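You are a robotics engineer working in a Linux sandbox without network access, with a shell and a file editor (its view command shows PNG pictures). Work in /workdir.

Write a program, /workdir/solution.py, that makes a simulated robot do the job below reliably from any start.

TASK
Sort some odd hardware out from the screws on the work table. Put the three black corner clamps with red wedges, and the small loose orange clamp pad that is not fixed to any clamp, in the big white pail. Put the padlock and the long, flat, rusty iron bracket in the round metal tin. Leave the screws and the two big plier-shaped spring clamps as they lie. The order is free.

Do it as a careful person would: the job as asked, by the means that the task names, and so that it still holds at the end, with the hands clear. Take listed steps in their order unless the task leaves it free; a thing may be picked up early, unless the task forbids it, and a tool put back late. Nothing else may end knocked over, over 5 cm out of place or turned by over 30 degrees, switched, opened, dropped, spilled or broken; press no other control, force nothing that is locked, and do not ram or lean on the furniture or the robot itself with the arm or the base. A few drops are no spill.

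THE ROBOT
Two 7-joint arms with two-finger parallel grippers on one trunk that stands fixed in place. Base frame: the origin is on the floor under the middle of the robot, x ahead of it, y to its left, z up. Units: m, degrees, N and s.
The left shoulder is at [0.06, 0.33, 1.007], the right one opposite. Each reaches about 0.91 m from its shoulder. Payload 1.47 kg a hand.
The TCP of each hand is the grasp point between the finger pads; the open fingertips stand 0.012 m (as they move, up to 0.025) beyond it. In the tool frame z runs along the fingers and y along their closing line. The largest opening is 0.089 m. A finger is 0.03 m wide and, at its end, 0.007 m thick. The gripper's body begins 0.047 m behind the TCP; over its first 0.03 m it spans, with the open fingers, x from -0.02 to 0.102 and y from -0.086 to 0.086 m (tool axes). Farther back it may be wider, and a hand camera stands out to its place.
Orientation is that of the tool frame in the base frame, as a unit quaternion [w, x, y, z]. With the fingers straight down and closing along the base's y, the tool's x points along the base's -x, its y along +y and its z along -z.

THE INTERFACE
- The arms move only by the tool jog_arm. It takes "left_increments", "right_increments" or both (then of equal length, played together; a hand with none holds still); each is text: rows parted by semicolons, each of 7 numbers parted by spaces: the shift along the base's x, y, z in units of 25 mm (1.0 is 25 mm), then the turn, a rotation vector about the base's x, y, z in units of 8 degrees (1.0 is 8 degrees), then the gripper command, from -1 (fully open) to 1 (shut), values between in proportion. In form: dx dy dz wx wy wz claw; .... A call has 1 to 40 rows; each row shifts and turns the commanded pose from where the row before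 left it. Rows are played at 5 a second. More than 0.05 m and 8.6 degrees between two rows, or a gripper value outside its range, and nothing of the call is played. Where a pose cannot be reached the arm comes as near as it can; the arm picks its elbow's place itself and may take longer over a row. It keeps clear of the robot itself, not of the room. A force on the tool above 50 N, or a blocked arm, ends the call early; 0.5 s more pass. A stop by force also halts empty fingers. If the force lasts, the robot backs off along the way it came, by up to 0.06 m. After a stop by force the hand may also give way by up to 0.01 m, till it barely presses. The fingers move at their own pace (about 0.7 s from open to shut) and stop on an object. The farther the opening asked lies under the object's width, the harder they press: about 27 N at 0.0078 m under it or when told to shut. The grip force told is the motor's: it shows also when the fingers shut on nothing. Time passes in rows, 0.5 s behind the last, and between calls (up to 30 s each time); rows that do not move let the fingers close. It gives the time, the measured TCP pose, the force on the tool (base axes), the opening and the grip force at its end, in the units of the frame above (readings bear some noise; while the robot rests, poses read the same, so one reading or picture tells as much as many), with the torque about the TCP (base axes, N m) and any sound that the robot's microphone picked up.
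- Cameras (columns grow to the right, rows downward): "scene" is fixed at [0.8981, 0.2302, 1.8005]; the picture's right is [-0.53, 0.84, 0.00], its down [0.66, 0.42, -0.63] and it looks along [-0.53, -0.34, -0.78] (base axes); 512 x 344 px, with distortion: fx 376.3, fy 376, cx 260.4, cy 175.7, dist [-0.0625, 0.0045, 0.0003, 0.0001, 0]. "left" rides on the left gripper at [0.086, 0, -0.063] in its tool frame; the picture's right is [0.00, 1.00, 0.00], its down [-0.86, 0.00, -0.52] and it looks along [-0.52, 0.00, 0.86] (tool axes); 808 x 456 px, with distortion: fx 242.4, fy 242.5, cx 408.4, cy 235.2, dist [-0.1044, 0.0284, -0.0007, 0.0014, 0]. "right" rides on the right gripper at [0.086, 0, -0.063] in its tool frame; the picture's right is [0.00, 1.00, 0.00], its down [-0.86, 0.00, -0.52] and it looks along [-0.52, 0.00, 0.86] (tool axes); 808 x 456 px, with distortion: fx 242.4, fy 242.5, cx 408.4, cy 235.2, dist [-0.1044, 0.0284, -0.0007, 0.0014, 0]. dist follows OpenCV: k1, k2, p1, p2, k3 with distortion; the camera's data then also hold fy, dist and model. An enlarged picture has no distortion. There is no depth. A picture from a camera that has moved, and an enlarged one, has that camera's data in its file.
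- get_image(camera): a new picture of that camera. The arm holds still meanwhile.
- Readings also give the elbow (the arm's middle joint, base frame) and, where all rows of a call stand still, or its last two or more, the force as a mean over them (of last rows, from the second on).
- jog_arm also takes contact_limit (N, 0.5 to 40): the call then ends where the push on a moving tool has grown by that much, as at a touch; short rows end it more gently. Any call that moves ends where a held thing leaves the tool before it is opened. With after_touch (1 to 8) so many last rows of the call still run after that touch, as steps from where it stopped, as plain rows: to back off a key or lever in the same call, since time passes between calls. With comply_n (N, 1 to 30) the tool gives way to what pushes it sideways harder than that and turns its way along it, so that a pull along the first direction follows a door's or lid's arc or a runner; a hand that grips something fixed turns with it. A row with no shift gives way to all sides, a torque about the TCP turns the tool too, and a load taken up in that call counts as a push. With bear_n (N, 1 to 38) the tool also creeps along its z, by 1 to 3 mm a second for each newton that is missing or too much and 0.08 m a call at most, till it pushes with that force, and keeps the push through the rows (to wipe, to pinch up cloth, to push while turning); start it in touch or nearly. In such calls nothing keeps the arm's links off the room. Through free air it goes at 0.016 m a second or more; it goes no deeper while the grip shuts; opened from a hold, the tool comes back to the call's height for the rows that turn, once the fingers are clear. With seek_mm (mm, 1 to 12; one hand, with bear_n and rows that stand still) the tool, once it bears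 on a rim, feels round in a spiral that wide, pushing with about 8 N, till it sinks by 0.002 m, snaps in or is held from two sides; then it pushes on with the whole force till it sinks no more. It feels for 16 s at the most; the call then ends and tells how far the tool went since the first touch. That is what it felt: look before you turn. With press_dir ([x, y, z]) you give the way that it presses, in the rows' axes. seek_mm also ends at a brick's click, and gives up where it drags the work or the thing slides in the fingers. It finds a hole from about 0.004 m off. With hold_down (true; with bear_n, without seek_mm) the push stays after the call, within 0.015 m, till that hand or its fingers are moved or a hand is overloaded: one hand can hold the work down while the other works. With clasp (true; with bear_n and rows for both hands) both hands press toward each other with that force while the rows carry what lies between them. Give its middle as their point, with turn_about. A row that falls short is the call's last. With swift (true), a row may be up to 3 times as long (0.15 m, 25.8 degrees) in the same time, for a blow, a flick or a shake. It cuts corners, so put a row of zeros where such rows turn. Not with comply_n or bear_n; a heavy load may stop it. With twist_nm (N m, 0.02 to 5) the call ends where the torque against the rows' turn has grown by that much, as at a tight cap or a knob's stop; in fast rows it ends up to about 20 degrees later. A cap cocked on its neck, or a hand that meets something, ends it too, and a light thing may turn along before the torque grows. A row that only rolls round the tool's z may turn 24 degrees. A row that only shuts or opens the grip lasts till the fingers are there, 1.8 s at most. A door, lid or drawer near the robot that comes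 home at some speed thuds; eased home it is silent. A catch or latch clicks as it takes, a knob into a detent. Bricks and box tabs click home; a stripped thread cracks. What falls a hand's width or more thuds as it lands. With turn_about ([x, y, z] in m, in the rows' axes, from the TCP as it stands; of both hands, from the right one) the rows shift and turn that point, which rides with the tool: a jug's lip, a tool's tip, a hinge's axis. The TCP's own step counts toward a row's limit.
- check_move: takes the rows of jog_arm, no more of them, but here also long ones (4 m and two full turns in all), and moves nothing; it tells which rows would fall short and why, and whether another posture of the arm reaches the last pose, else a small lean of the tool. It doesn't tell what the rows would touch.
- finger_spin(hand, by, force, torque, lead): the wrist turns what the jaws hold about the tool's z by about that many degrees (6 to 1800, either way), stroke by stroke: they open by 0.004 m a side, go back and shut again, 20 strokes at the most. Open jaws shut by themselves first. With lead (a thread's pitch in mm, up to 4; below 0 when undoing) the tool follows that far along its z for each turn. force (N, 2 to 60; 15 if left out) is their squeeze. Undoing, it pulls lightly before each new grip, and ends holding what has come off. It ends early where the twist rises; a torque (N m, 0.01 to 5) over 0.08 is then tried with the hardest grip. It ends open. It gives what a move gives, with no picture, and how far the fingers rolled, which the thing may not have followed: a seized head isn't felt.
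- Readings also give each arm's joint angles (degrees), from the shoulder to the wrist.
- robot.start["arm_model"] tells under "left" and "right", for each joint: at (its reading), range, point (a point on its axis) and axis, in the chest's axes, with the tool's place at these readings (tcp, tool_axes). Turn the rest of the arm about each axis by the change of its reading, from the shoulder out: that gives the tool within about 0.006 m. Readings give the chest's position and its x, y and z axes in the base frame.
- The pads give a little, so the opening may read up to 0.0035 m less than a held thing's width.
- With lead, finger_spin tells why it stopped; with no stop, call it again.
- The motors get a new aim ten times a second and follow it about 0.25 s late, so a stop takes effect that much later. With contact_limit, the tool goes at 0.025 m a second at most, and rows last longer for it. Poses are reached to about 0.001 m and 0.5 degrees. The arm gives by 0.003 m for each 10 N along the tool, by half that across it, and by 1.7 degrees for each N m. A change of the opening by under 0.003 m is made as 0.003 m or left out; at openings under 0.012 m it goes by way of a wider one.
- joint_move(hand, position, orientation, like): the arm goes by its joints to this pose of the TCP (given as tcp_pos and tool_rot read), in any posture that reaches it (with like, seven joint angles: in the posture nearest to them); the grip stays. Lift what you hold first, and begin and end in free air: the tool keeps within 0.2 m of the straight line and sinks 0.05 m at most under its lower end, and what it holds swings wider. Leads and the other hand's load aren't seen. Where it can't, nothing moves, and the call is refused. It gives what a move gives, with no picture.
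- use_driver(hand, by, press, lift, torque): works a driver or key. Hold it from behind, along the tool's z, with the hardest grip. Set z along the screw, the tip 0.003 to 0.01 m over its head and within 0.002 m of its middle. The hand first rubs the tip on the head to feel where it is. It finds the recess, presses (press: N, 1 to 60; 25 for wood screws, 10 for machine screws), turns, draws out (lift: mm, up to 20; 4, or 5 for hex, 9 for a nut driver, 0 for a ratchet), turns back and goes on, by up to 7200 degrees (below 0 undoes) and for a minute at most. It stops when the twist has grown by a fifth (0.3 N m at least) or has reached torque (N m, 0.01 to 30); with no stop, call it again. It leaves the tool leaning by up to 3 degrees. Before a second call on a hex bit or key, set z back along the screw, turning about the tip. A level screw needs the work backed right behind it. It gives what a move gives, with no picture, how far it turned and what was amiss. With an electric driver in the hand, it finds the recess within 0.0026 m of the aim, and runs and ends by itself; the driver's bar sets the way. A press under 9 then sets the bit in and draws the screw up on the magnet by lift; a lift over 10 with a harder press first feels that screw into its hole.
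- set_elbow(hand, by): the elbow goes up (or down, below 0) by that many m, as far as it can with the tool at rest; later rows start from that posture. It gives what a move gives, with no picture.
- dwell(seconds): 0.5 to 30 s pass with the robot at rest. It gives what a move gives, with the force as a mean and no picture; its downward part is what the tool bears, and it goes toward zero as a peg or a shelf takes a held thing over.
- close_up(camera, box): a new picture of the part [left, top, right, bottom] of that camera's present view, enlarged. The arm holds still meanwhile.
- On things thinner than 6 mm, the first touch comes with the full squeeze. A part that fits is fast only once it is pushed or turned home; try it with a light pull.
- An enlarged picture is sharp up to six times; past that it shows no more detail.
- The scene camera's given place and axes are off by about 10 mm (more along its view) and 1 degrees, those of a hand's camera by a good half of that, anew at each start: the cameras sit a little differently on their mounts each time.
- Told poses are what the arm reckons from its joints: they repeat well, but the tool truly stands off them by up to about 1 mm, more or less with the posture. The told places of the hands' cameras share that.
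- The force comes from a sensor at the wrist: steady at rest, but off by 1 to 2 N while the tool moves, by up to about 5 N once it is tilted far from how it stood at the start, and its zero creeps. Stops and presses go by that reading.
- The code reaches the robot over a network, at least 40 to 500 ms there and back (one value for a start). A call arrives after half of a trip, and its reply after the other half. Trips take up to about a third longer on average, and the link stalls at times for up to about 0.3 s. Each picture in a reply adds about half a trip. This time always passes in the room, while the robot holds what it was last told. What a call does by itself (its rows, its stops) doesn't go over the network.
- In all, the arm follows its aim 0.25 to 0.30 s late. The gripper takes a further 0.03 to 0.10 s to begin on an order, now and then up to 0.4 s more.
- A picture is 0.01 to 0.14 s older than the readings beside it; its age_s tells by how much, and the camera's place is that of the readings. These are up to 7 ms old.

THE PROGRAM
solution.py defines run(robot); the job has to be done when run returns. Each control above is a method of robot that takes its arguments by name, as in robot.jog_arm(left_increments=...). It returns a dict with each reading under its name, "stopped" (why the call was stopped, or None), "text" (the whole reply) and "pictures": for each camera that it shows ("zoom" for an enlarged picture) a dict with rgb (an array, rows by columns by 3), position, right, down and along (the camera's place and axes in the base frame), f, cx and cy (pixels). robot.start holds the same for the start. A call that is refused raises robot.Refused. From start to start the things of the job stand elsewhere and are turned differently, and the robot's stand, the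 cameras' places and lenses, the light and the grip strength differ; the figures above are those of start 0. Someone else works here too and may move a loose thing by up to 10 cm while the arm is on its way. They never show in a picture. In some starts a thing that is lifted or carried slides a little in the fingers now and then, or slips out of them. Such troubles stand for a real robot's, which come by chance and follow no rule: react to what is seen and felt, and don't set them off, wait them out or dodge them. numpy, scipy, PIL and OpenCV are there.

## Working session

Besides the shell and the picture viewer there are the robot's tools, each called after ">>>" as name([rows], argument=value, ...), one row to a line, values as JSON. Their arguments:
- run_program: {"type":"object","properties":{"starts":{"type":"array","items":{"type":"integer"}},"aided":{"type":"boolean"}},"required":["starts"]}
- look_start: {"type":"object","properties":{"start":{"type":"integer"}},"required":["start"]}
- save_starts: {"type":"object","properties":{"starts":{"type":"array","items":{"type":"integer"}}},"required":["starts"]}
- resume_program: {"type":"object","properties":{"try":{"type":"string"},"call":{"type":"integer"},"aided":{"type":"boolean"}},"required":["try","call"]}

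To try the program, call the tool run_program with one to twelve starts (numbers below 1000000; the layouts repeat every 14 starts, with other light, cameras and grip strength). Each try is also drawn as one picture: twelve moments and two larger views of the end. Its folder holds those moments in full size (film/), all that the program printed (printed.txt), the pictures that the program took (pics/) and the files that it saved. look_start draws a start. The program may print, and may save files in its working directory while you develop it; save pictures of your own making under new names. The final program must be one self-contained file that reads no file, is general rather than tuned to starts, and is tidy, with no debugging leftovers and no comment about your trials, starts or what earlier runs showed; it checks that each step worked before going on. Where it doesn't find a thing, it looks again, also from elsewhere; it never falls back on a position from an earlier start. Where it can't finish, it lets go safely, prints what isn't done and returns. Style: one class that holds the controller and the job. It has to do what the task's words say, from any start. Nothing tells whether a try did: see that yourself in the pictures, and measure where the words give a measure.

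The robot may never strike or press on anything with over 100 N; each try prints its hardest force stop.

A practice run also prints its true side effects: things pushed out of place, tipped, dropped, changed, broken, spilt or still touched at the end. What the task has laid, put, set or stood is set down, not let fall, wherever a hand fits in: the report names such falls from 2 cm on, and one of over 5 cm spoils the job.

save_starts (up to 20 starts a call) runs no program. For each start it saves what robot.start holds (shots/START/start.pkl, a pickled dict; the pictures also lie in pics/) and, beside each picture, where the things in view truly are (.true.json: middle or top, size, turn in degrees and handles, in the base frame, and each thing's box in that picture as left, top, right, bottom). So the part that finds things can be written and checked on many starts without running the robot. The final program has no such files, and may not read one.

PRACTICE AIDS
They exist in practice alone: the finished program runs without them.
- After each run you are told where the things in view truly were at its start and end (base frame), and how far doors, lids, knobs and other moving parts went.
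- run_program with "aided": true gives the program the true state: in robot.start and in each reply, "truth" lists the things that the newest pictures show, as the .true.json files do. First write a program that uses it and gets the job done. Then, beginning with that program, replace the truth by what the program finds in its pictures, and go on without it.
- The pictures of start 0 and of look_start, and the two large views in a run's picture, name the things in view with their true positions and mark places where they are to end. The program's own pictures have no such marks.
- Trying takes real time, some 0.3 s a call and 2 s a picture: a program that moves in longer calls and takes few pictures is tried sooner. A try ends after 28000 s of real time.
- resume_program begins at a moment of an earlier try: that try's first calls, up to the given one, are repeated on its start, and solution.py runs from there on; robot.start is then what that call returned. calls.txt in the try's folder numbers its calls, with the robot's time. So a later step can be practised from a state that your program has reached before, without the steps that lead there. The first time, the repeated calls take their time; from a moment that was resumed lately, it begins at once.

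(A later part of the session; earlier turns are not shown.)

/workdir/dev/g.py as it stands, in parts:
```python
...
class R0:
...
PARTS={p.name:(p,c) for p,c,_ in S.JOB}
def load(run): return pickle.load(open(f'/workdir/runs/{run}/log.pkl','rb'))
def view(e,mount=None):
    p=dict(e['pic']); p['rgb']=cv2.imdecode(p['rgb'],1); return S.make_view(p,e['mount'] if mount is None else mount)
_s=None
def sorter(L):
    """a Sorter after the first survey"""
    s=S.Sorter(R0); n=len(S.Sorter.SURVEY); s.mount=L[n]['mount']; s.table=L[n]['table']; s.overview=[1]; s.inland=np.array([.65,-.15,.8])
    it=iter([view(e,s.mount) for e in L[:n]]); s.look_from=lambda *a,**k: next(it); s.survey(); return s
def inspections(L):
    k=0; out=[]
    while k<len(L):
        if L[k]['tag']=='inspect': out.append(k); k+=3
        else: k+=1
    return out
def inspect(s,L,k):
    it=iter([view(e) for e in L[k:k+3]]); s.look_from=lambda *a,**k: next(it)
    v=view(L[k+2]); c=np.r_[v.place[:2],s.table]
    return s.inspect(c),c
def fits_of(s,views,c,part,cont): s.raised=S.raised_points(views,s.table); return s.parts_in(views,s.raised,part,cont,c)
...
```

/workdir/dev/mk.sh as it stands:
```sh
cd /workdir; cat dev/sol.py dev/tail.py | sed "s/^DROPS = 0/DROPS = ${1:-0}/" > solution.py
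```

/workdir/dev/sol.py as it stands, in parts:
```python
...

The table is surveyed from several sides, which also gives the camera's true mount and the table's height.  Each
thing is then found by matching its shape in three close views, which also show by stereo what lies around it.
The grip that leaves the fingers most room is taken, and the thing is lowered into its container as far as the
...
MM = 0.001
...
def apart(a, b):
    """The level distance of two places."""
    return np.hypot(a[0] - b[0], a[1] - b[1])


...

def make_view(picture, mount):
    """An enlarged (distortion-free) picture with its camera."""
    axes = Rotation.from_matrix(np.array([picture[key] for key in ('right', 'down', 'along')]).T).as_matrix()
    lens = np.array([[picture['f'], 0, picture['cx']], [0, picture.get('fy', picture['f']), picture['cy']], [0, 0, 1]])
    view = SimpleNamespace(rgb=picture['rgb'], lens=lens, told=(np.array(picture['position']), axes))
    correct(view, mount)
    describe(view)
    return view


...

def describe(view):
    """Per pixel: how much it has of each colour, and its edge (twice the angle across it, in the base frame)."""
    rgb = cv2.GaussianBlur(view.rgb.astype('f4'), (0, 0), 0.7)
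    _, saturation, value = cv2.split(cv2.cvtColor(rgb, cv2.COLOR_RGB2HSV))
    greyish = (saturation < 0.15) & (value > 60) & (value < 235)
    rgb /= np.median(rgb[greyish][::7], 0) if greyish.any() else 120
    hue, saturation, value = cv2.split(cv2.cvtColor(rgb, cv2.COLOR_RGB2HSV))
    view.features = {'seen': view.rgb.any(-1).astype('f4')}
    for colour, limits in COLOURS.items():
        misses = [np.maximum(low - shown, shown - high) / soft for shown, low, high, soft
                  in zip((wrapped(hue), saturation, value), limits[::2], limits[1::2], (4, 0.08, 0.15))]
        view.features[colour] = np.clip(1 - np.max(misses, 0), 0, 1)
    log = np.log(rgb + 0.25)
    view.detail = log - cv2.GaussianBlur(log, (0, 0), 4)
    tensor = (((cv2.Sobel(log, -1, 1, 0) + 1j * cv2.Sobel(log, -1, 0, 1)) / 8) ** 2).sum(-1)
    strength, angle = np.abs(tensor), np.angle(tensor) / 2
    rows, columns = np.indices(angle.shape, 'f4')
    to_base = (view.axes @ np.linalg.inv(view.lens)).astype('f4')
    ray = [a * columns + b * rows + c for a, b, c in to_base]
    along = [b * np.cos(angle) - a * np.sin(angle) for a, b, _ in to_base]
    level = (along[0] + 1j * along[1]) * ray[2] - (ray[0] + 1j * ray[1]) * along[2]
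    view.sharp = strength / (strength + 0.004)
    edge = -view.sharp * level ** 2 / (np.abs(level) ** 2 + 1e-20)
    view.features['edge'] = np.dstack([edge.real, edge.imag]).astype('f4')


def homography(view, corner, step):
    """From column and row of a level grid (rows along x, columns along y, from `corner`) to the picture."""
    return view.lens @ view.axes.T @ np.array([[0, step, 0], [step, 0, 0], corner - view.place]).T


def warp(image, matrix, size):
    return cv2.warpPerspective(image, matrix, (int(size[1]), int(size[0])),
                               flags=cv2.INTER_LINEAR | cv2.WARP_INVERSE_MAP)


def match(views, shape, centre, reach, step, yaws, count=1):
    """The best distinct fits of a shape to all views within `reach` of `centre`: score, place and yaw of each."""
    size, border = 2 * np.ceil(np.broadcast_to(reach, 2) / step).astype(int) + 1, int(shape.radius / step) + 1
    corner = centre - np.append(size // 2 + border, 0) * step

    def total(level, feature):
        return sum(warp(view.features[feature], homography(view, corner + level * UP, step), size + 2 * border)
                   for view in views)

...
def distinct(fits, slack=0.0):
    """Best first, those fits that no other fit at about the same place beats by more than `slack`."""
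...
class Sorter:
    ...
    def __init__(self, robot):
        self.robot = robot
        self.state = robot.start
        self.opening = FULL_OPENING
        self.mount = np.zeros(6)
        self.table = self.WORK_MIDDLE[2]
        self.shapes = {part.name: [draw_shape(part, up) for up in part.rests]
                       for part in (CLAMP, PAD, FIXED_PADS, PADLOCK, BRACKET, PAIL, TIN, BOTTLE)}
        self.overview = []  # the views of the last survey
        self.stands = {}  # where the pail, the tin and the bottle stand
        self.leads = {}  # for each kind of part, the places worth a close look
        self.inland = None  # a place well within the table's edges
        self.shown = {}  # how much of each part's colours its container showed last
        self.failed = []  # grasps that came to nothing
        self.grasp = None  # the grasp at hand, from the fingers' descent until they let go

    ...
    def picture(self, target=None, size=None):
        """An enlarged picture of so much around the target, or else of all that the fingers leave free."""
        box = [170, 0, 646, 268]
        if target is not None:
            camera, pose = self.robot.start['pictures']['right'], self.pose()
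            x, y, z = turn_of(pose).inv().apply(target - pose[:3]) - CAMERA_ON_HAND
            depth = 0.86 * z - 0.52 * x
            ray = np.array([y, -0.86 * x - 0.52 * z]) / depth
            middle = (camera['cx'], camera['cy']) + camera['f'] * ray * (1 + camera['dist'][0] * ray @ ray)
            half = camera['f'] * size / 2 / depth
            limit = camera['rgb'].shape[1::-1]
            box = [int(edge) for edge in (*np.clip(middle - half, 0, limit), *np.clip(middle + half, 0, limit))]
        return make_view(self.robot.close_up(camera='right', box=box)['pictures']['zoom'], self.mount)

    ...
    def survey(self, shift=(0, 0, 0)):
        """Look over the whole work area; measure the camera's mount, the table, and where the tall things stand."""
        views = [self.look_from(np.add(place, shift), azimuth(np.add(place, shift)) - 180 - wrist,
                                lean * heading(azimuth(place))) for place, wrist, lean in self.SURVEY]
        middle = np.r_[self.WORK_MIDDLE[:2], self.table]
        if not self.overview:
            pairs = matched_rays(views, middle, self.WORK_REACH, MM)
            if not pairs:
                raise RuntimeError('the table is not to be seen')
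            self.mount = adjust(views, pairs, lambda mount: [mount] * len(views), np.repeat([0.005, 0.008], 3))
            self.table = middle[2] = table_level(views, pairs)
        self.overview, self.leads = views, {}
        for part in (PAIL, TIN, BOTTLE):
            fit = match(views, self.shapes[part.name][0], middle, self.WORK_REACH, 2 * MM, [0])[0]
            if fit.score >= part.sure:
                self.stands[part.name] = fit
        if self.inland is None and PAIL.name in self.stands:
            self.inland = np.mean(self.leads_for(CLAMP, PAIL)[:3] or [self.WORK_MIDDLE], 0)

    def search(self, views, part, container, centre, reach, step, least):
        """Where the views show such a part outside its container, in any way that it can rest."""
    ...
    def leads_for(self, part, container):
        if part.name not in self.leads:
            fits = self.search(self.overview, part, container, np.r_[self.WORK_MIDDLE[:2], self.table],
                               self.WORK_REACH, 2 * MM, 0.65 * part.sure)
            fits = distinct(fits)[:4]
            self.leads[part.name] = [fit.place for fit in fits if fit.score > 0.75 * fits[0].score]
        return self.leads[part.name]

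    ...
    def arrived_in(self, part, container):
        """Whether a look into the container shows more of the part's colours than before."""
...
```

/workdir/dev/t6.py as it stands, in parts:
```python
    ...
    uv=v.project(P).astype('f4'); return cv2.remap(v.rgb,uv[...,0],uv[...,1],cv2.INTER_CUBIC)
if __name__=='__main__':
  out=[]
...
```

```bash
cd /workdir; cp dev/sol.py dev/sol_v18.py; python3 - <<'E'
s=open('dev/sol.py').read()
def R(a,b):
    global s
    assert s.count(a)==1,a
    s=s.replace(a,b)
R("def make_view(picture, mount):","def make_view(picture, mount, grey):")
R("""    describe(view)
    return view""","""    describe(view, grey)
    return view""")
R('''def describe(view):
    """Per pixel: how much it has of each colour, and its edge (twice the angle across it, in the base frame)."""
    rgb = cv2.GaussianBlur(view.rgb.astype('f4'), (0, 0), 0.7)
    _, saturation, value = cv2.split(cv2.cvtColor(rgb, cv2.COLOR_RGB2HSV))
    greyish = (saturation < 0.15) & (value > 60) & (value < 235)
    rgb /= np.median(rgb[greyish][::7], 0) if greyish.any() else 120
''','''def describe(view, grey):
    """Per pixel: how much it has of each colour, and its edge (twice the angle across it, in the base frame).

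    The colours are balanced on those pixels that are about the table's `grey`.
    """
    rgb = cv2.GaussianBlur(view.rgb.astype('f4'), (0, 0), 0.7)
    _, saturation, value = cv2.split(cv2.cvtColor(rgb / grey, cv2.COLOR_RGB2HSV))
    greyish = (saturation < 0.15) & (value > 0.5) & (rgb.max(-1) < 235)
    rgb /= np.median(rgb[greyish][::7], 0) if greyish.any() else grey
''')
R('''def match(views, shape,''','''def table_grey(views, centre, reach):
    """Red, green and blue of the grey table in this light: the commonest tint within `reach` of `centre`."""
    size = np.divide(reach, 2 * MM)
    pixels = np.vstack([warp(view.rgb, homography(view, centre - np.append(reach, 0), 4 * MM), size).reshape(-1, 3)
                        for view in views]).astype('f4')
    pixels = pixels[(pixels.min(1) > 25) & (pixels.max(1) < 235)]
    tints, alike = pixels / pixels.mean(1, keepdims=True), slice(None)
    for _ in range(5):
        alike = np.abs(tints - np.median(tints[alike], 0)).max(1) < 0.05
    return np.median(pixels[alike], 0)


def match(views, shape,''')
R("""        self.table = self.WORK_MIDDLE[2]
""","""        self.table = self.WORK_MIDDLE[2]
        self.grey = np.full(3, 120, 'f4')  # the table's colour
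""")
R("['zoom'], self.mount)","['zoom'], self.mount, self.grey)")
R('''"""Look over the whole work area; measure the camera's mount, the table, and where the tall things stand."""''',
  '''"""Look over the whole work area; measure the camera's mount, the table, the light and the tall things."""''')
R("""        self.overview, self.leads = views, {}
""","""        self.grey = table_grey(views, middle, self.WORK_REACH)
        for view in views:
            describe(view, self.grey)
        self.overview, self.leads = views, {}
""")
R("""The table is surveyed from several sides, which also gives the camera's true mount and the table's height.  Each
thing is then found by matching its shape in three close views, which also show by stereo what lies around it.""",
"""The table is surveyed from several sides, which also gives its height, the light and the camera's true mount.  Each
thing is then found by matching its shape in three close views, which also show by stereo what lies around it.""")
open('dev/sol.py','w').write(s)
g=open('dev/g.py').read()
g=g.replace("""p['rgb']=cv2.imdecode(p['rgb'],1); return S.make_view(p,e['mount'] if mount is None else mount)""","""p['rgb']=FX[0](cv2.imdecode(p['rgb'],1)); return S.make_view(p,e['mount'] if mount is None else mount,GREY[0])""")
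g=g.replace("def load(run)","FX=[lambda im:im]; GREY=[np.full(3,120,'f4')]\ndef load(run)").replace("s.survey(); return s","s.survey(); GREY[0]=s.grey; return s")
open('dev/g.py','w').write(g)
E
awk 'length>120' dev/sol.py
cat > dev/e13.py <<'E'
# replay the survey and leads of a run from its saved pictures
from g import *
import json,glob,os
def pic(run,n):
    p=json.load(open(f'/workdir/runs/{run}/pics/{n:03d}_zoom.json')); p['rgb']=FX[0](cv2.imread(f'/workdir/runs/{run}/pics/{n:03d}_zoom.png')[...,::-1].copy()); return p
def nums(run): return [int(os.path.basename(f)[:3]) for f in sorted(glob.glob(f'/workdir/runs/{run}/pics/*_zoom.png'))]
def replay(run,first=0):
    s=S.Sorter(R0); it=iter(nums(run)[first:]); s.look_from=lambda *a,**k: S.make_view(pic(run,next(it)),s.mount,s.grey); s.survey(); return s
def report(s):
    txt='grey %s '%s.grey+' '.join('%s %.2f'%(k[-4:],f.score) for k,f in s.stands.items())
    for part,cont,n in S.JOB:
        fits=S.distinct(s.search(s.overview,part,cont,np.r_[s.WORK_MIDDLE[:2],s.table],s.WORK_REACH,0.002,0.5*part.sure))[:n+1]
        txt+='\n   '+part.name[-7:]+' '+' '.join('%.2f(%.3f,%.3f)'%(f.score,*f.place[:2]) for f in fits)
    return txt
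if __name__=='__main__':
    for run in sys.argv[1:]: print(run,report(replay(run)))
E
cd dev; python3 e13.py 022_start106 022_start105
```

```text
022_start106 grey [133.  96.  84.] pail 0.41  tin 0.56 ttle 0.32
   amp pad 0.57(0.418,-0.152) 0.34(0.464,0.278)
   r clamp 0.53(0.642,-0.160) 0.51(0.592,-0.188) 0.48(0.576,-0.246)
   padlock 0.54(0.634,-0.338) 0.43(0.826,-0.138)
   bracket 0.74(0.462,-0.080) 0.52(0.472,-0.358)
022_start105 grey [105. 110. 122.] pail 0.46  tin 0.56 ttle 0.28
   amp pad 0.66(0.452,-0.350) 0.32(0.532,0.286)
   r clamp 0.60(0.694,-0.160) 0.52(0.644,-0.188) 0.52(0.628,-0.244)
   padlock 0.51(0.704,-0.362) 0.36(0.524,-0.352)
   bracket 0.72(0.514,-0.080) 0.43(0.686,-0.324)
```

```bash
cd /workdir/dev; nproc; cat > e14.py <<'E'
from g import *
from multiprocessing import Pool
cv2.setNumThreads(1)
TRUE = {'corner clamp': 'corner clamp', 'loose clamp pad': 'orange clamp pad', 'padlock': 'padlock', 'iron bracket': 'rusty iron bracket'}
def fx(gain=(1,1,1),blur=0,noise=0,gamma=1,sat=1):
    def f(im):
        seen=im.any(-1); a=255*(im/255.)**gamma*np.array(gain); a=a.mean(-1,keepdims=True)*(1-sat)+sat*a
        if blur: a=cv2.GaussianBlur(a,(0,0),blur)
        a=a+noise*np.random.default_rng(0).normal(size=a.shape)
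        return (np.clip(a,1,255)*seen[...,None]).astype('u1')
    return f
F={'plain':fx(),'red':fx((1.25,.88,.72)),'blue':fx((.72,.92,1.3)),'green':fx((.8,1.2,.8)),'yellow':fx((1.15,1.08,.6)),'dark':fx((.45,.45,.45),noise=3),'bright':fx((1.6,1.6,1.6)),
   'blur':fx(blur=1.6),'grain':fx(noise=7),'gam.8':fx(gamma=.8),'gam1.25':fx(gamma=1.25),'sat.8':fx(sat=.8),'sat1.25':fx(sat=1.25)}
def job(a):
    run,name=a; FX[0]=F[name]; GREY[0]=np.full(3,120,'f4'); L=load(run); s=sorter(L); txt='%-8s'%name+' '.join('%.2f'%f.score for f in s.stands.values())
    truth=[t for e in L[:7] for t in e['truth']]; seen=set()
    for k in inspections(L):
        part,cont=PARTS[L[k]['part']]
        ts=[t for t in L[k+2]['truth'] if t['name']==TRUE[part.name]]
        if part.name in seen or not any(S.apart(t['centre'],L[k+2]['pic']['position'])<0.06 for t in ts): continue
        seen.add(part.name); leads=s.leads_for(part,cont)
        txt+=' | %s '%part.name[-4:]+''.join('+' if any(t['name']==TRUE[part.name] and S.apart(t['centre'],l)<0.015 for t in truth) else '-' for l in leads)
        views,c=inspect(s,L,k); fits=fits_of(s,views,c,part,cont)
        txt+=''.join(' %.2f'%f.score+('' if min(S.apart(f.place,t['centre']) for t in ts)<0.0045 else '!') for f in fits)
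    txt+=' | in:'
    for e in L:
        if e['tag']=='arrived_in':
            part,cont=PARTS[e['part']]; v=view(e); s.look_down=lambda *a,**k:v; ok=s.arrived_in(part,cont); txt+=' %d%s'%(s.shown[part.name],'' if ok else '!')
    return txt
if __name__=='__main__':
    names=sys.argv[2].split(',') if len(sys.argv)>2 else F
    with Pool(4) as p:
        for t in p.imap(job,[(sys.argv[1],n) for n in names]): print(t,flush=True)
E
export OMP_NUM_THREADS=1 OPENBLAS_NUM_THREADS=1; time timeout 560 python3 e14.py 016_start5
```

```text
2
plain   0.35 0.59 0.34 |  pad + 0.81 | lamp +++ 0.63 0.62 0.59 | lock + 0.70 | cket + 0.86 | in: 172 2960 5932 8233 39 881
red     0.35 0.59 0.34 |  pad + 0.82 | lamp +++ 0.63 0.62 0.59 | lock + 0.70 | cket + 0.86 | in: 172 2930 5838 8081 40 893
blue    0.34 0.60 0.35 |  pad + 0.82 | lamp +++ 0.63 0.62 0.59 | lock + 0.70 | cket + 0.86 | in: 172 2928 5846 8128 39 855
green   0.35 0.59 0.34 |  pad + 0.82 | lamp +++ 0.63 0.62 0.59 | lock + 0.70 | cket + 0.86 | in: 172 2937 5871 8109 39 880
yellow  0.35 0.59 0.34 |  pad + 0.82 | lamp +++ 0.63 0.62 0.59 | lock + 0.70 | cket + 0.86 | in: 172 2937 5903 8118 40 891
dark    0.35 0.58 0.30 |  pad + 0.80 | lamp +++ 0.61 0.58 0.56 | lock + 0.70 | cket +- 0.73 | in: 171 2360 5078 7075 41 588multiprocessing.pool.RemoteTraceback: 
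"""
Traceback (most recent call last):
  File "/workdir/dev/e14.py", line 21, in job
    seen.add(part.name); leads=s.leads_for(part,cont)
                               ~~~~~~~~~~~^^^^^^^^^^^
  File "/workdir/dev/sol.py", line 719, in leads_for
    fits = self.search(self.overview, part, container, np.r_[self.WORK_MIDDLE[:2], self.table],
  File "/workdir/dev/sol.py", line 710, in search
    and apart(fit.place, self.stands[container.name].place) > container.wall]
                         ~~~~~~~~~~~^^^^^^^^^^^^^^^^
KeyError: 'white pail'
"""

The above exception was the direct cause of the following exception:

Traceback (most recent call last):
  File "/workdir/dev/e14.py", line 33, in <module>
    for t in p.imap(job,[(sys.argv[1],n) for n in names]): print(t,flush=True)
             ~~~~~~^^^^^^^^^^^^^^^^^^^^^^^^^^^^^^^^^^^^^^
KeyError: 'white pail'

real	2m48.338s
user	5m28.242s
sys	0m2.553s
```

```bash
cd /workdir; bash dev/mk.sh
```

```text
(no output)
```

>>> run_program(starts=[211,218,213,106], aided=true)

```text
start 211: the program ran to its end; ended at 488 s after 215 calls; force stops 0; side effects: none; picture: runs/026_start211/film.png
truly, at the start (base frame, m): padlock middle [0.698, -0.299, 0.809], turned -142.0 degrees; sorting tin middle [0.467, -0.17, 0.829], turned -90.0 degrees; corner clamp middle [0.627, -0.195, 0.817], turned 178.0 degrees; white pail middle [0.482, 0.14, 0.9], turned -90.0 degrees; corner clamp middle [0.644, -0.138, 0.817], turned 108.0 degrees; corner clamp middle [0.694, -0.109, 0.817], turned -60.0 degrees; orange clamp pad middle [0.448, -0.323, 0.807], turned -105.0 degrees; rusty iron bracket middle [0.46, -0.016, 0.806], turned -176.0 degrees; side flap middle [0.557, 0.245, 0.872], turned to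 112.0 degrees (shut 0.0, open 200.0); tuck tab middle [0.468, 0.26, 0.884], turned to 70.0 degrees (shut 5.0, open 100.0); small carton lid middle [0.494, 0.271, 0.87], turned to 158.0 degrees (shut 0.0, open 200.0); bagged 30 mm crystal button middle [0.582, 0.079, 0.804], turned -90.0 degrees; small clear bag middle [0.583, 0.079, 0.802]; 30 mm crystal button middle [0.591, 0.126, 0.806], turned -96.0 degrees; green plastic end cover middle [0.627, 0.03, 0.806], turned -125.0 degrees; 30 mm crystal button middle [0.623, 0.089, 0.804], turned -93.0 degrees
truly, at the end (base frame, m): padlock middle [0.466, -0.169, 0.812], turned -127.0 degrees; sorting tin middle [0.467, -0.17, 0.829], turned -90.0 degrees; corner clamp middle [0.462, 0.165, 0.834], turned 29.0 degrees; white pail middle [0.482, 0.139, 0.9], turned -90.0 degrees; corner clamp middle [0.503, 0.158, 0.86], turned -43.0 degrees; corner clamp middle [0.489, 0.119, 0.834], turned 102.0 degrees; orange clamp pad middle [0.444, 0.113, 0.81], turned 137.0 degrees; rusty iron bracket middle [0.464, -0.164, 0.843], turned -39.0 degrees; clamp handle middle [0.542, -0.271, 0.81], turned to -0.0 degrees (shut 0.0, open 46.0); spring clamp middle [0.545, -0.111, 0.81], turned 107.0 degrees; spring clamp middle [0.57, -0.239, 0.811], turned -41.0 degrees; clamp handle middle [0.585, -0.099, 0.81], turned to -0.0 degrees (shut 0.0, open 46.0); handwritten cutting list middle [0.59, -0.326, 0.802], its own corners [[0.538, -0.273, 0.814], [0.532, -0.373, 0.814], [0.667, -0.38, 0.799], [0.673, -0.281, 0.8]], 91% lying open; stained paper scrap middle [0.641, -0.246, 0.801], its own corners [[0.635, -0.215, 0.801], [0.611, -0.258, 0.8], [0.646, -0.278, 0.8], [0.67, -0.234, 0.8]], 100% lying open; shelf peg middle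 [0.644, -0.043, 0.805], turned -140.0 degrees; shelf peg middle [0.663, -0.064, 0.805], turned -150.0 degrees
truly, parts that move: side flap turns from 0 (shut) to 200 (open) degrees: 112 at the start, 112 to 112 on the way, 112 at the end; tuck tab turns from 5 (shut) to 100 (open) degrees: 70 at the start, 68 to 70 on the way, 70 at the end; small carton lid turns from 0 (shut) to 200 (open) degrees: 158 at the start, 158 to 158 on the way, 158 at the end; tuck tab turns from 5 (shut) to 100 (open) degrees: 68 at the start, 68 to 68 on the way, 68 at the end; tuck tab turns from 5 (shut) to 100 (open) degrees: 72 at the start, 72 to 72 on the way, 72 at the end; green door curtain turns from -1 (shut) to 80 (open) degrees: 0.7 at the start, 0.7 to 0.7 on the way, 0.7 at the end; clamp handle turns from 0 (shut) to 46 (open) degrees: -0 at the start, -0 to -0 on the way, -0 at the end; red clamp wedge slides from 0 (shut) to 20 (open) mm: -0 at the start, -0 to -0 on the way, -0 at the end
186 MOVE [0.639, -0.12, 0.915, -72.434, -0.21, 0.295] [0.639, -0.121, 0.914, -72.434, -0.21, 0.295] [36, 33, -22, 83, 13, 67, -96] 0.0217 ['put_away', 'fetch', 'pick']
corner clamp: stopped in row 4 (right hand): the held thing left the tool; the commanded pose is now the measured one
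corner clamp: the fingers did not close on it as planned
all sorted

start 218: the program ran to its end; ended at 342 s after 164 calls; force stops 0; side effects: none; picture: runs/026_start218/film.png
truly, at the start (base frame, m): padlock middle [0.636, -0.338, 0.809], turned -128.0 degrees; sorting tin middle [0.417, -0.22, 0.829], turned -90.0 degrees; corner clamp middle [0.577, -0.245, 0.817], turned 178.0 degrees; white pail middle [0.432, 0.09, 0.9], turned -90.0 degrees; corner clamp middle [0.594, -0.188, 0.817], turned 108.0 degrees; corner clamp middle [0.644, -0.159, 0.817], turned -60.0 degrees; orange clamp pad middle [0.419, -0.15, 0.807], turned -74.0 degrees; rusty iron bracket middle [0.463, -0.079, 0.806], turned -168.0 degrees; side flap middle [0.507, 0.195, 0.872], turned to 112.0 degrees (shut 0.0, open 200.0); tuck tab middle [0.418, 0.21, 0.884], turned to 70.0 degrees (shut 5.0, open 100.0); small carton lid middle [0.444, 0.221, 0.87], turned to 158.0 degrees (shut 0.0, open 200.0); 30 mm crystal button middle [0.541, 0.076, 0.806], turned -96.0 degrees; 30 mm crystal button middle [0.564, 0.108, 0.809], turned -93.0 degrees; 30 mm crystal button middle [0.587, 0.077, 0.807], turned -90.0 degrees; bagged 30 mm crystal button middle [0.532, 0.029, 0.804], turned -90.0 degrees; 30 mm crystal button middle [0.602, 0.105, 0.81], turned -88.0 degrees
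truly, at the end (base frame, m): padlock middle [0.416, -0.221, 0.812], turned -112.0 degrees; sorting tin middle [0.417, -0.22, 0.829], turned -90.0 degrees; corner clamp middle [0.465, 0.084, 0.821], turned -106.0 degrees; white pail middle [0.437, 0.092, 0.9], turned -90.0 degrees; corner clamp middle [0.408, 0.11, 0.855], turned 55.0 degrees; corner clamp middle [0.414, 0.093, 0.821], turned -132.0 degrees; orange clamp pad middle [0.407, 0.132, 0.811], turned -142.0 degrees; rusty iron bracket middle [0.412, -0.216, 0.843], turned -30.0 degrees; clamp handle middle [0.492, -0.321, 0.81], turned to -0.0 degrees (shut 0.0, open 46.0); spring clamp middle [0.494, -0.16, 0.81], turned 102.0 degrees; spring clamp middle [0.52, -0.289, 0.811], turned -41.0 degrees; clamp handle middle [0.535, -0.152, 0.81], turned to -0.0 degrees (shut 0.0, open 46.0); handwritten cutting list middle [0.54, -0.376, 0.802], its own corners [[0.488, -0.323, 0.814], [0.482, -0.423, 0.814], [0.617, -0.43, 0.799], [0.623, -0.331, 0.8]], 91% lying open; stained paper scrap middle [0.591, -0.296, 0.801], its own corners [[0.585, -0.265, 0.801], [0.561, -0.308, 0.8], [0.596, -0.328, 0.8], [0.62, -0.284, 0.8]], 100% lying open; shelf peg middle [0.594, -0.093, 0.805], turned -140.0 degrees; 50 mm yellow wall plug middle [0.577, -0.063, 0.804], turned -138.0 degrees
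truly, parts that move: side flap turns from 0 (shut) to 200 (open) degrees: 112 at the start, 112 to 112 on the way, 112 at the end; tuck tab turns from 5 (shut) to 100 (open) degrees: 70 at the start, 68 to 70 on the way, 70 at the end; small carton lid turns from 0 (shut) to 200 (open) degrees: 158 at the start, 158 to 158 on the way, 158 at the end; tuck tab turns from 5 (shut) to 100 (open) degrees: 68 at the start, 68 to 68 on the way, 68 at the end; green door curtain turns from -1 (shut) to 80 (open) degrees: 0.7 at the start, 0.7 to 0.7 on the way, 0.7 at the end; tuck tab turns from 5 (shut) to 100 (open) degrees: 30 at the start, 30 to 30 on the way, 30 at the end; tuck tab turns from 5 (shut) to 100 (open) degrees: 72 at the start, 72 to 72 on the way, 72 at the end; wide carton lid turns from 0 (shut) to 200 (open) degrees: 163 at the start, 163 to 163 on the way, 163 at the end
all sorted

start 213: the program ran to its end; ended at 375 s after 185 calls; force stops 0; side effects: none; picture: runs/026_start213/film.png
truly, at the start (base frame, m): padlock middle [0.686, -0.288, 0.809], turned -128.0 degrees; sorting tin middle [0.467, -0.17, 0.829], turned -90.0 degrees; corner clamp middle [0.627, -0.195, 0.817], turned 178.0 degrees; white pail middle [0.482, 0.14, 0.9], turned -90.0 degrees; corner clamp middle [0.644, -0.138, 0.817], turned 108.0 degrees; corner clamp middle [0.694, -0.109, 0.817], turned -60.0 degrees; orange clamp pad middle [0.439, -0.073, 0.807], turned 48.0 degrees; rusty iron bracket middle [0.513, -0.029, 0.806], turned -168.0 degrees; tuck tab middle [0.468, 0.26, 0.884], turned to 70.0 degrees (shut 5.0, open 100.0); small carton lid middle [0.494, 0.271, 0.87], turned to 158.0 degrees (shut 0.0, open 200.0);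 bagged 30 mm crystal button middle [0.582, 0.079, 0.804], turned -90.0 degrees; small clear bag middle [0.583, 0.079, 0.802]; 30 mm crystal button middle [0.591, 0.126, 0.806], turned -96.0 degrees; 30 mm crystal button middle [0.623, 0.089, 0.804], turned -93.0 degrees; green plastic end cover middle [0.627, 0.03, 0.806], turned -125.0 degrees; 30 mm crystal button middle [0.614, 0.158, 0.809], turned -93.0 degrees
truly, at the end (base frame, m): padlock middle [0.463, -0.171, 0.812], turned -112.0 degrees; sorting tin middle [0.466, -0.171, 0.829], turned -90.0 degrees; corner clamp middle [0.512, 0.149, 0.834], turned 90.0 degrees; white pail middle [0.484, 0.141, 0.9], turned -90.0 degrees; corner clamp middle [0.478, 0.139, 0.863], turned 82.0 degrees; corner clamp middle [0.464, 0.132, 0.821], turned 159.0 degrees; orange clamp pad middle [0.464, 0.185, 0.811], turned 166.0 degrees; rusty iron bracket middle [0.462, -0.166, 0.842], turned -23.0 degrees; clamp handle middle [0.542, -0.27, 0.81], turned to -0.0 degrees (shut 0.0, open 46.0); spring clamp middle [0.544, -0.11, 0.81], turned 102.0 degrees; spring clamp middle [0.57, -0.239, 0.811], turned -42.0 degrees; clamp handle middle [0.585, -0.102, 0.81], turned to -0.0 degrees (shut 0.0, open 46.0); handwritten cutting list middle [0.588, -0.326, 0.802], its own corners [[0.537, -0.273, 0.814], [0.531, -0.373, 0.814], [0.665, -0.382, 0.799], [0.672, -0.282, 0.8]], 91% lying open; stained paper scrap middle [0.641, -0.246, 0.801], its own corners [[0.635, -0.215, 0.801], [0.611, -0.258, 0.8], [0.646, -0.278, 0.8], [0.67, -0.234, 0.8]], 100% lying open; shelf peg middle [0.644, -0.043, 0.805], turned -140.0 degrees; 50 mm yellow wall plug middle [0.627, -0.013, 0.804], turned -138.0 degrees
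truly, parts that move: tuck tab turns from 5 (shut) to 100 (open) degrees: 70 at the start, 70 to 70 on the way, 70 at the end; small carton lid turns from 0 (shut) to 200 (open) degrees: 158 at the start, 158 to 158 on the way, 158 at the end; tuck tab turns from 5 (shut) to 100 (open) degrees: 68 at the start, 68 to 68 on the way, 68 at the end; tuck tab turns from 5 (shut) to 100 (open) degrees: 72 at the start, 72 to 72 on the way, 72 at the end; green door curtain turns from -1 (shut) to 80 (open) degrees: 0.7 at the start, 0.7 to 0.7 on the way, 0.7 at the end; clamp handle turns from 0 (shut) to 46 (open) degrees: -0 at the start, -0 to -0 on the way, -0 at the end; red clamp wedge slides from 0 (shut) to 20 (open) mm: -0 at the start, -0 to -0 on the way, -0 at the end; clamp handle turns from 0 (shut) to 46 (open) degrees: -0 at the start, -0 to -0 on the way, -0 at the end
loose clamp pad: the fingers did not close on it as planned
96 JUMP orange clamp pad ([0.439, -0.073, 0.807], 74.4) [0.512, -0.071, 0.807] inspect
all sorted

start 106: the program ran to its end; ended at 342 s after 162 calls; force stops 0; side effects: none; picture: runs/026_start106/film.png
truly, at the start (base frame, m): padlock middle [0.636, -0.338, 0.809], turned -128.0 degrees; sorting tin middle [0.417, -0.22, 0.829], turned -90.0 degrees; corner clamp middle [0.577, -0.245, 0.817], turned 178.0 degrees; white pail middle [0.432, 0.09, 0.9], turned -90.0 degrees; corner clamp middle [0.594, -0.188, 0.817], turned 108.0 degrees; corner clamp middle [0.644, -0.159, 0.817], turned -60.0 degrees; orange clamp pad middle [0.419, -0.15, 0.807], turned -74.0 degrees; rusty iron bracket middle [0.463, -0.079, 0.806], turned -168.0 degrees; tuck tab middle [0.418, 0.21, 0.884], turned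 to 70.0 degrees (shut 5.0, open 100.0); small carton lid middle [0.444, 0.221, 0.87], turned to 158.0 degrees (shut 0.0, open 200.0); side flap middle [0.507, 0.195, 0.872], turned to 112.0 degrees (shut 0.0, open 200.0); side flap middle [0.384, 0.273, 0.865], turned to 72.0 degrees (shut 0.0, open 200.0); side flap middle [0.466, 0.291, 0.866], turned to 152.0 degrees (shut 0.0, open 200.0); tuck tab middle [0.334, 0.349, 0.887], turned to 72.0 degrees (shut 5.0, open 100.0); paint-stained carton lid middle [0.359, 0.332, 0.867], turned to 150.0 degrees (shut 0.0, open 200.0); small carton middle [0.489, 0.24, 0.83], turned 113.0 degrees
truly, at the end (base frame, m): padlock middle [0.416, -0.221, 0.812], turned -112.0 degrees; sorting tin middle [0.417, -0.22, 0.829], turned -90.0 degrees; corner clamp middle [0.403, 0.105, 0.86], turned 87.0 degrees; white pail middle [0.431, 0.095, 0.9], turned -89.0 degrees; corner clamp middle [0.405, 0.085, 0.83], turned 123.0 degrees; corner clamp middle [0.459, 0.108, 0.83], turned 104.0 degrees; orange clamp pad middle [0.418, 0.055, 0.81], turned -60.0 degrees; rusty iron bracket middle [0.412, -0.216, 0.843], turned -32.0 degrees; clamp handle middle [0.492, -0.321, 0.81], turned to -0.0 degrees (shut 0.0, open 46.0); spring clamp middle [0.494, -0.161, 0.81], turned 103.0 degrees; spring clamp middle [0.52, -0.289, 0.811], turned -41.0 degrees; clamp handle middle [0.535, -0.151, 0.81], turned to -0.0 degrees (shut 0.0, open 46.0); handwritten cutting list middle [0.54, -0.376, 0.802], its own corners [[0.488, -0.323, 0.814], [0.482, -0.423, 0.814], [0.617, -0.43, 0.799], [0.623, -0.331, 0.8]], 91% lying open; stained paper scrap middle [0.591, -0.296, 0.801], its own corners [[0.585, -0.265, 0.801], [0.561, -0.308, 0.8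], [0.596, -0.328, 0.8], [0.62, -0.284, 0.8]], 100% lying open; shelf peg middle [0.594, -0.093, 0.805], turned -140.0 degrees; 50 mm yellow wall plug middle [0.577, -0.063, 0.804], turned -138.0 degrees
truly, parts that move: tuck tab turns from 5 (shut) to 100 (open) degrees: 70 at the start, 70 to 70 on the way, 70 at the end; small carton lid turns from 0 (shut) to 200 (open) degrees: 158 at the start, 158 to 158 on the way, 158 at the end; side flap turns from 0 (shut) to 200 (open) degrees: 112 at the start, 112 to 112 on the way, 112 at the end; side flap turns from 0 (shut) to 200 (open) degrees: 72 at the start, 72 to 72 on the way, 72 at the end; side flap turns from 0 (shut) to 200 (open) degrees: 152 at the start, 152 to 152 on the way, 152 at the end; tuck tab turns from 5 (shut) to 100 (open) degrees: 72 at the start, 72 to 72 on the way, 72 at the end; paint-stained carton lid turns from 0 (shut) to 200 (open) degrees: 150 at the start, 150 to 150 on the way, 150 at the end; tuck tab turns from 5 (shut) to 100 (open) degrees: 68 at the start, 68 to 68 on the way, 68 at the end
all sorted
```

```bash
cd /workdir; cp dev/sol.py solution.py; for s in 211 218 213 106; do echo == $s; grep -E "survey|located|arrived|stand|hover" runs/026_start$s/detail.txt | sed -E 's/\([0-9.,-]+\)//g; s/ e\([^)]*\)//g; s/\[\(.*//; s/\[\]//; s/shift.*//; s/ r0 *//g; s/located/L/; s/arrived/A/; s/^[0-9]+ //' | tr -d "'" | tr '\n' ';'; echo; done; awk '$1>=150 && $1<=260' runs/026_start211/detail.txt | cut -c1-170
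```

```text
== 211
survey table 0.7996 [-0.7 -6.4 -1.4 -0.   7.8  2.7] [0.44, 0.60, 0.33];L [0.83];hover 0.62;stand 0.38;A True 257 ;L [0.64, 0.62, 0.59];hover 0.50;stand 0.30;A True 2551 ;L [0.64, 0.59];hover 0.50;L [0.62];hover 0.48;L [0.58];hover 0.43;stand 0.28;A True 5055 ;L None;survey table 0.7996 [-0.7 -6.4 -1.4 -0.   7.8  2.7] [0.45, 0.61, 0.31];L [0.56 r2 ];hover 0.32 r2  ;stand 0.37;A True 7678 ;L [0.71];hover 0.64;stand 0.28;A True 40 ;L [0.83];hover 0.79;stand 0.39;A True 998 ;
== 218
survey table 0.8015 [ -3.3  -5.  -10.2  -4.3  -5.7  12.4] [0.42, 0.57, 0.32];L [0.80];hover 0.64;stand 0.41;A True 171 ;L [0.63, 0.62, 0.58];hover 0.52;stand 0.30;A True 2663 ;L [0.64, 0.58];hover 0.47;stand 0.34;A True 4986 ;L [0.65];hover 0.48;stand 0.31;A True 6749 ;L [0.72];hover 0.63;stand 0.26;A True 37 ;L [0.85];hover 0.86;stand 0.43;A True 920 ;
== 213
survey table 0.8004 [-3.2 -9.1  1.1  6.1  1.5  6.5] [0.47, 0.60, 0.34];L [0.75];hover 0.57;L [0.73];hover 0.64;stand 0.40;A True 167 ;L [0.66, 0.64, 0.59];hover 0.54;stand 0.31;A True 2175 ;L [0.66, 0.59];hover 0.49;stand 0.31;A True 4982 ;L [0.67];hover 0.47;stand 0.28;A True 7101 ;L [0.70];hover 0.63;stand 0.25;A True 38 ;L [0.84];hover 0.86;stand 0.41;A True 853 ;
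== 106
survey table 0.8001 [  1.    5.7   0.8   3.1 -12.1   5.7] [0.42, 0.56, 0.32];L [0.74];hover 0.64;stand 0.40;A True 220 ;L [0.62, 0.58, 0.55];hover 0.45;stand 0.28;A True 2963 ;L [0.62, 0.56];hover 0.48;stand 0.30;A True 5867 ;L [0.60];hover 0.44;stand 0.35;A True 7004 ;L [0.71];hover 0.65;stand 0.31;A True 38 ;L [0.82];hover 0.83;stand 0.38;A True 1142 ;
153 fingers 0.068 0.0676 z 0.9836 [0.0, -0.3, -0.2] [65, 33, -23, 72, 12, 77, 72]
160 arrived True 2551 [([0.627, -0.195, 0.817], 0), ([0.644, -0.138, 0.817], 0), ([0.484, 0.125, 0.834], 90)]
169 located ['0.64 r0 (0.644,-0.138,108) e(0.5,0.2,0,t0)', '0.59 r0 (0.627,-0.195,177) e(0.5,-0.3,-1,t0)']
169 plan cost 3.4 w 52 open 66 [0.639, -0.12, 0.841, -72.0, 0.0, 0.0] tip 19
178 hover 0.50 r0 (0.645,-0.138,108) e(1.0,-0.3,0,t0) shift [ 0.5 -0.5]
184 fingers 0 0.0521 z 0.8414 [-0.7, -0.2, 2.1] [37, 38, -22, 88, 16, 58, -97]
186 MOVE [0.639, -0.12, 0.915, -72.434, -0.21, 0.295] [0.639, -0.121, 0.914, -72.434, -0.21, 0.295] [36, 33, -22, 83, 13, 67, -96] 0.0217 ['put_away', 'fetch', 'pick']
187 fingers 0 0.0 z 0.9146 [-0.5, -0.2, 0.0] [36, 33, -22, 83, 13, 67, -96]
188 fingers 0.01 0.0101 z 0.9146 [-0.5, -0.2, -0.1] [36, 33, -22, 83, 13, 67, -96]
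217 located ['0.62 r0 (0.628,-0.195,178) e(0.5,0.2,0,t0)']
217 plan cost 3.9 w 24 open 38 [0.634, -0.195, 0.831, -182.0, 7.995, -0.279] tip 7
224 hover 0.48 r0 (0.627,-0.195,178) e(0.0,-0.3,0,t0) shift [-0.5 -0.5]
230 fingers 0 0.0355 z 0.8319 [-0.3, -0.6, 0.2] [25, 27, -13, 106, 6, 39, 12]
231 fingers 0.038 0.0384 z 0.8319 [-0.6, -0.5, -0.3] [25, 27, -13, 106, 6, 39, 12]
251 located ['0.58 r0 (0.628,-0.194,177) e(1.0,-0.3,-1,t0)']
251 plan cost 3.7 w 76 open 89 [0.629, -0.186, 0.824, -93.0, 0.0, 0.0] tip 8
260 hover 0.43 r0 (0.628,-0.195,177) e(0.5,-1.3,-1,t0) shift [-0.5 -1. ]
```

```bash
cd /workdir/dev; sed -i 's/Pool(4)/Pool(2)/' e14.py; export OMP_NUM_THREADS=1 OPENBLAS_NUM_THREADS=1; timeout 570 python3 e14.py 026_start218 blur,grain,gam.8,gam1.25,sat.8,sat1.25,blue,bright 2>&1 | tail -12 | cut -c1-200
```

```text
blur    0.45 0.54 0.29 |  pad + 0.78 | lamp +++ 0.66 0.63 0.58 | lock + 0.69 | cket + 0.88 | in: 172 2854 5289 7271 39 967
grain   0.41 0.55 0.27 |  pad + 0.77 | lamp +++ 0.58 0.57 0.50 | lock + 0.70 | cket +- 0.67 | in: 166 2330 3996 4775 37 591
gam.8   0.38 0.54 0.29 |  pad +- 0.67 | lamp +++ 0.64 0.62 0.59 | lock +- 0.70 | cket + 0.82 | in: 164 2246 3898 6103 39 1046
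gam1.25 0.46 0.59 0.33 |  pad + 0.83 | lamp +++ 0.63 0.62 0.57 | lock + 0.74 | cket + 0.85 | in: 176 3372 5966 7487 35 887
sat.8   0.42 0.57 0.31 |  pad + 0.66 | lamp +++ 0.64 0.63 0.57 | lock +- 0.72 | cket + 0.84 | in: 164 2643 4724 6949 36 1042
sat1.25 0.43 0.57 0.32 |  pad + 0.86 | lamp +++ 0.64 0.62 0.58 | lock + 0.73 | cket + 0.84 | in: 177 2875 5259 7127 38 909
blue    0.42 0.57 0.33 |  pad + 0.80 | lamp +++ 0.64 0.62 0.58 | lock +- 0.72 | cket + 0.84 | in: 171 2834 5190 7238 37 963
bright  0.39 0.57 0.33 |  pad + 0.80 | lamp +++ 0.64 0.62 0.58 | lock +- 0.72 | cket + 0.84 | in: 171 2762 4863 6709 37 969
```

>>> save_starts(starts=[300,301,302,303,304,305,306,307,308,309,310,311,312,313,314,315,316,317,318,319])

```text
shots/300: start.pkl, pics/000_scene.true.json, pics/000_right.true.json, pics/000_left.true.json
shots/301: start.pkl, pics/000_scene.true.json, pics/000_right.true.json, pics/000_left.true.json
shots/302: start.pkl, pics/000_scene.true.json, pics/000_right.true.json, pics/000_left.true.json
shots/303: start.pkl, pics/000_scene.true.json, pics/000_right.true.json, pics/000_left.true.json
shots/304: start.pkl, pics/000_scene.true.json, pics/000_right.true.json, pics/000_left.true.json
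shots/305: start.pkl, pics/000_scene.true.json, pics/000_right.true.json, pics/000_left.true.json
shots/306: start.pkl, pics/000_scene.true.json, pics/000_right.true.json, pics/000_left.true.json
shots/307: start.pkl, pics/000_scene.true.json, pics/000_right.true.json, pics/000_left.true.json
shots/308: start.pkl, pics/000_scene.true.json, pics/000_right.true.json, pics/000_left.true.json
shots/309: start.pkl, pics/000_scene.true.json, pics/000_right.true.json, pics/000_left.true.json
shots/310: start.pkl, pics/000_scene.true.json, pics/000_right.true.json, pics/000_left.true.json
shots/311: start.pkl, pics/000_scene.true.json, pics/000_right.true.json, pics/000_left.true.json
shots/312: start.pkl, pics/000_scene.true.json, pics/000_right.true.json, pics/000_left.true.json
shots/313: start.pkl, pics/000_scene.true.json, pics/000_right.true.json, pics/000_left.true.json
shots/314: start.pkl, pics/000_scene.true.json, pics/000_right.true.json, pics/000_left.true.json
shots/315: start.pkl, pics/000_scene.true.json, pics/000_right.true.json, pics/000_left.true.json
shots/316: start.pkl, pics/000_scene.true.json, pics/000_right.true.json, pics/000_left.true.json
shots/317: start.pkl, pics/000_scene.true.json, pics/000_right.true.json, pics/000_left.true.json
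shots/318: start.pkl, pics/000_scene.true.json, pics/000_right.true.json, pics/000_left.true.json
shots/319: start.pkl, pics/000_scene.true.json, pics/000_right.true.json, pics/000_left.true.json
```

>>> save_starts(starts=[320,321,322,323,324,325,326,327,328,329,330,331,332,333,334,335,336,337,338,339])

```text
shots/320: start.pkl, pics/000_scene.true.json, pics/000_right.true.json, pics/000_left.true.json
shots/321: start.pkl, pics/000_scene.true.json, pics/000_right.true.json, pics/000_left.true.json
shots/322: start.pkl, pics/000_scene.true.json, pics/000_right.true.json, pics/000_left.true.json
shots/323: start.pkl, pics/000_scene.true.json, pics/000_right.true.json, pics/000_left.true.json
shots/324: start.pkl, pics/000_scene.true.json, pics/000_right.true.json, pics/000_left.true.json
shots/325: start.pkl, pics/000_scene.true.json, pics/000_right.true.json, pics/000_left.true.json
shots/326: start.pkl, pics/000_scene.true.json, pics/000_right.true.json, pics/000_left.true.json
shots/327: start.pkl, pics/000_scene.true.json, pics/000_right.true.json, pics/000_left.true.json
shots/328: start.pkl, pics/000_scene.true.json, pics/000_right.true.json, pics/000_left.true.json
shots/329: start.pkl, pics/000_scene.true.json, pics/000_right.true.json, pics/000_left.true.json
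shots/330: start.pkl, pics/000_scene.true.json, pics/000_right.true.json, pics/000_left.true.json
shots/331: start.pkl, pics/000_scene.true.json, pics/000_right.true.json, pics/000_left.true.json
shots/332: start.pkl, pics/000_scene.true.json, pics/000_right.true.json, pics/000_left.true.json
shots/333: start.pkl, pics/000_scene.true.json, pics/000_right.true.json, pics/000_left.true.json
shots/334: start.pkl, pics/000_scene.true.json, pics/000_right.true.json, pics/000_left.true.json
shots/335: start.pkl, pics/000_scene.true.json, pics/000_right.true.json, pics/000_left.true.json
shots/336: start.pkl, pics/000_scene.true.json, pics/000_right.true.json, pics/000_left.true.json
shots/337: start.pkl, pics/000_scene.true.json, pics/000_right.true.json, pics/000_left.true.json
shots/338: start.pkl, pics/000_scene.true.json, pics/000_right.true.json, pics/000_left.true.json
shots/339: start.pkl, pics/000_scene.true.json, pics/000_right.true.json, pics/000_left.true.json
```

>>> save_starts(starts=[340,341,342,343,344,345,346,347,348,349,350,351,352,353,354,355,356,357,358,359])

```text
shots/340: start.pkl, pics/000_scene.true.json, pics/000_right.true.json, pics/000_left.true.json
shots/341: start.pkl, pics/000_scene.true.json, pics/000_right.true.json, pics/000_left.true.json
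shots/342: start.pkl, pics/000_scene.true.json, pics/000_right.true.json, pics/000_left.true.json
shots/343: start.pkl, pics/000_scene.true.json, pics/000_right.true.json, pics/000_left.true.json
shots/344: start.pkl, pics/000_scene.true.json, pics/000_right.true.json, pics/000_left.true.json
shots/345: start.pkl, pics/000_scene.true.json, pics/000_right.true.json, pics/000_left.true.json
shots/346: start.pkl, pics/000_scene.true.json, pics/000_right.true.json, pics/000_left.true.json
shots/347: start.pkl, pics/000_scene.true.json, pics/000_right.true.json, pics/000_left.true.json
shots/348: start.pkl, pics/000_scene.true.json, pics/000_right.true.json, pics/000_left.true.json
shots/349: start.pkl, pics/000_scene.true.json, pics/000_right.true.json, pics/000_left.true.json
shots/350: start.pkl, pics/000_scene.true.json, pics/000_right.true.json, pics/000_left.true.json
shots/351: start.pkl, pics/000_scene.true.json, pics/000_right.true.json, pics/000_left.true.json
shots/352: start.pkl, pics/000_scene.true.json, pics/000_right.true.json, pics/000_left.true.json
shots/353: start.pkl, pics/000_scene.true.json, pics/000_right.true.json, pics/000_left.true.json
shots/354: start.pkl, pics/000_scene.true.json, pics/000_right.true.json, pics/000_left.true.json
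shots/355: start.pkl, pics/000_scene.true.json, pics/000_right.true.json, pics/000_left.true.json
shots/356: start.pkl, pics/000_scene.true.json, pics/000_right.true.json, pics/000_left.true.json
shots/357: start.pkl, pics/000_scene.true.json, pics/000_right.true.json, pics/000_left.true.json
shots/358: start.pkl, pics/000_scene.true.json, pics/000_right.true.json, pics/000_left.true.json
shots/359: start.pkl, pics/000_scene.true.json, pics/000_right.true.json, pics/000_left.true.json
```

>>> save_starts(starts=[360,361,362,363,364,365,366,367,368,369,370,371,372,373,374,375,376,377,378,379])

```text
shots/360: start.pkl, pics/000_scene.true.json, pics/000_right.true.json, pics/000_left.true.json
shots/361: start.pkl, pics/000_scene.true.json, pics/000_right.true.json, pics/000_left.true.json
shots/362: start.pkl, pics/000_scene.true.json, pics/000_right.true.json, pics/000_left.true.json
shots/363: start.pkl, pics/000_scene.true.json, pics/000_right.true.json, pics/000_left.true.json
shots/364: start.pkl, pics/000_scene.true.json, pics/000_right.true.json, pics/000_left.true.json
shots/365: start.pkl, pics/000_scene.true.json, pics/000_right.true.json, pics/000_left.true.json
shots/366: start.pkl, pics/000_scene.true.json, pics/000_right.true.json, pics/000_left.true.json
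shots/367: start.pkl, pics/000_scene.true.json, pics/000_right.true.json, pics/000_left.true.json
shots/368: start.pkl, pics/000_scene.true.json, pics/000_right.true.json, pics/000_left.true.json
shots/369: start.pkl, pics/000_scene.true.json, pics/000_right.true.json, pics/000_left.true.json
shots/370: start.pkl, pics/000_scene.true.json, pics/000_right.true.json, pics/000_left.true.json
shots/371: start.pkl, pics/000_scene.true.json, pics/000_right.true.json, pics/000_left.true.json
shots/372: start.pkl, pics/000_scene.true.json, pics/000_right.true.json, pics/000_left.true.json
shots/373: start.pkl, pics/000_scene.true.json, pics/000_right.true.json, pics/000_left.true.json
shots/374: start.pkl, pics/000_scene.true.json, pics/000_right.true.json, pics/000_left.true.json
shots/375: start.pkl, pics/000_scene.true.json, pics/000_right.true.json, pics/000_left.true.json
shots/376: start.pkl, pics/000_scene.true.json, pics/000_right.true.json, pics/000_left.true.json
shots/377: start.pkl, pics/000_scene.true.json, pics/000_right.true.json, pics/000_left.true.json
shots/378: start.pkl, pics/000_scene.true.json, pics/000_right.true.json, pics/000_left.true.json
shots/379: start.pkl, pics/000_scene.true.json, pics/000_right.true.json, pics/000_left.true.json
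```

>>> save_starts(starts=[380,381,382,383,384,385,386,387,388,389,390,391,392,393,394,395,396,397,398,399])

```text
shots/380: start.pkl, pics/000_scene.true.json, pics/000_right.true.json, pics/000_left.true.json
shots/381: start.pkl, pics/000_scene.true.json, pics/000_right.true.json, pics/000_left.true.json
shots/382: start.pkl, pics/000_scene.true.json, pics/000_right.true.json, pics/000_left.true.json
shots/383: start.pkl, pics/000_scene.true.json, pics/000_right.true.json, pics/000_left.true.json
shots/384: start.pkl, pics/000_scene.true.json, pics/000_right.true.json, pics/000_left.true.json
shots/385: start.pkl, pics/000_scene.true.json, pics/000_right.true.json, pics/000_left.true.json
shots/386: start.pkl, pics/000_scene.true.json, pics/000_right.true.json, pics/000_left.true.json
shots/387: start.pkl, pics/000_scene.true.json, pics/000_right.true.json, pics/000_left.true.json
shots/388: start.pkl, pics/000_scene.true.json, pics/000_right.true.json, pics/000_left.true.json
shots/389: start.pkl, pics/000_scene.true.json, pics/000_right.true.json, pics/000_left.true.json
shots/390: start.pkl, pics/000_scene.true.json, pics/000_right.true.json, pics/000_left.true.json
shots/391: start.pkl, pics/000_scene.true.json, pics/000_right.true.json, pics/000_left.true.json
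shots/392: start.pkl, pics/000_scene.true.json, pics/000_right.true.json, pics/000_left.true.json
shots/393: start.pkl, pics/000_scene.true.json, pics/000_right.true.json, pics/000_left.true.json
shots/394: start.pkl, pics/000_scene.true.json, pics/000_right.true.json, pics/000_left.true.json
shots/395: start.pkl, pics/000_scene.true.json, pics/000_right.true.json, pics/000_left.true.json
shots/396: start.pkl, pics/000_scene.true.json, pics/000_right.true.json, pics/000_left.true.json
shots/397: start.pkl, pics/000_scene.true.json, pics/000_right.true.json, pics/000_left.true.json
shots/398: start.pkl, pics/000_scene.true.json, pics/000_right.true.json, pics/000_left.true.json
shots/399: start.pkl, pics/000_scene.true.json, pics/000_right.true.json, pics/000_left.true.json
```

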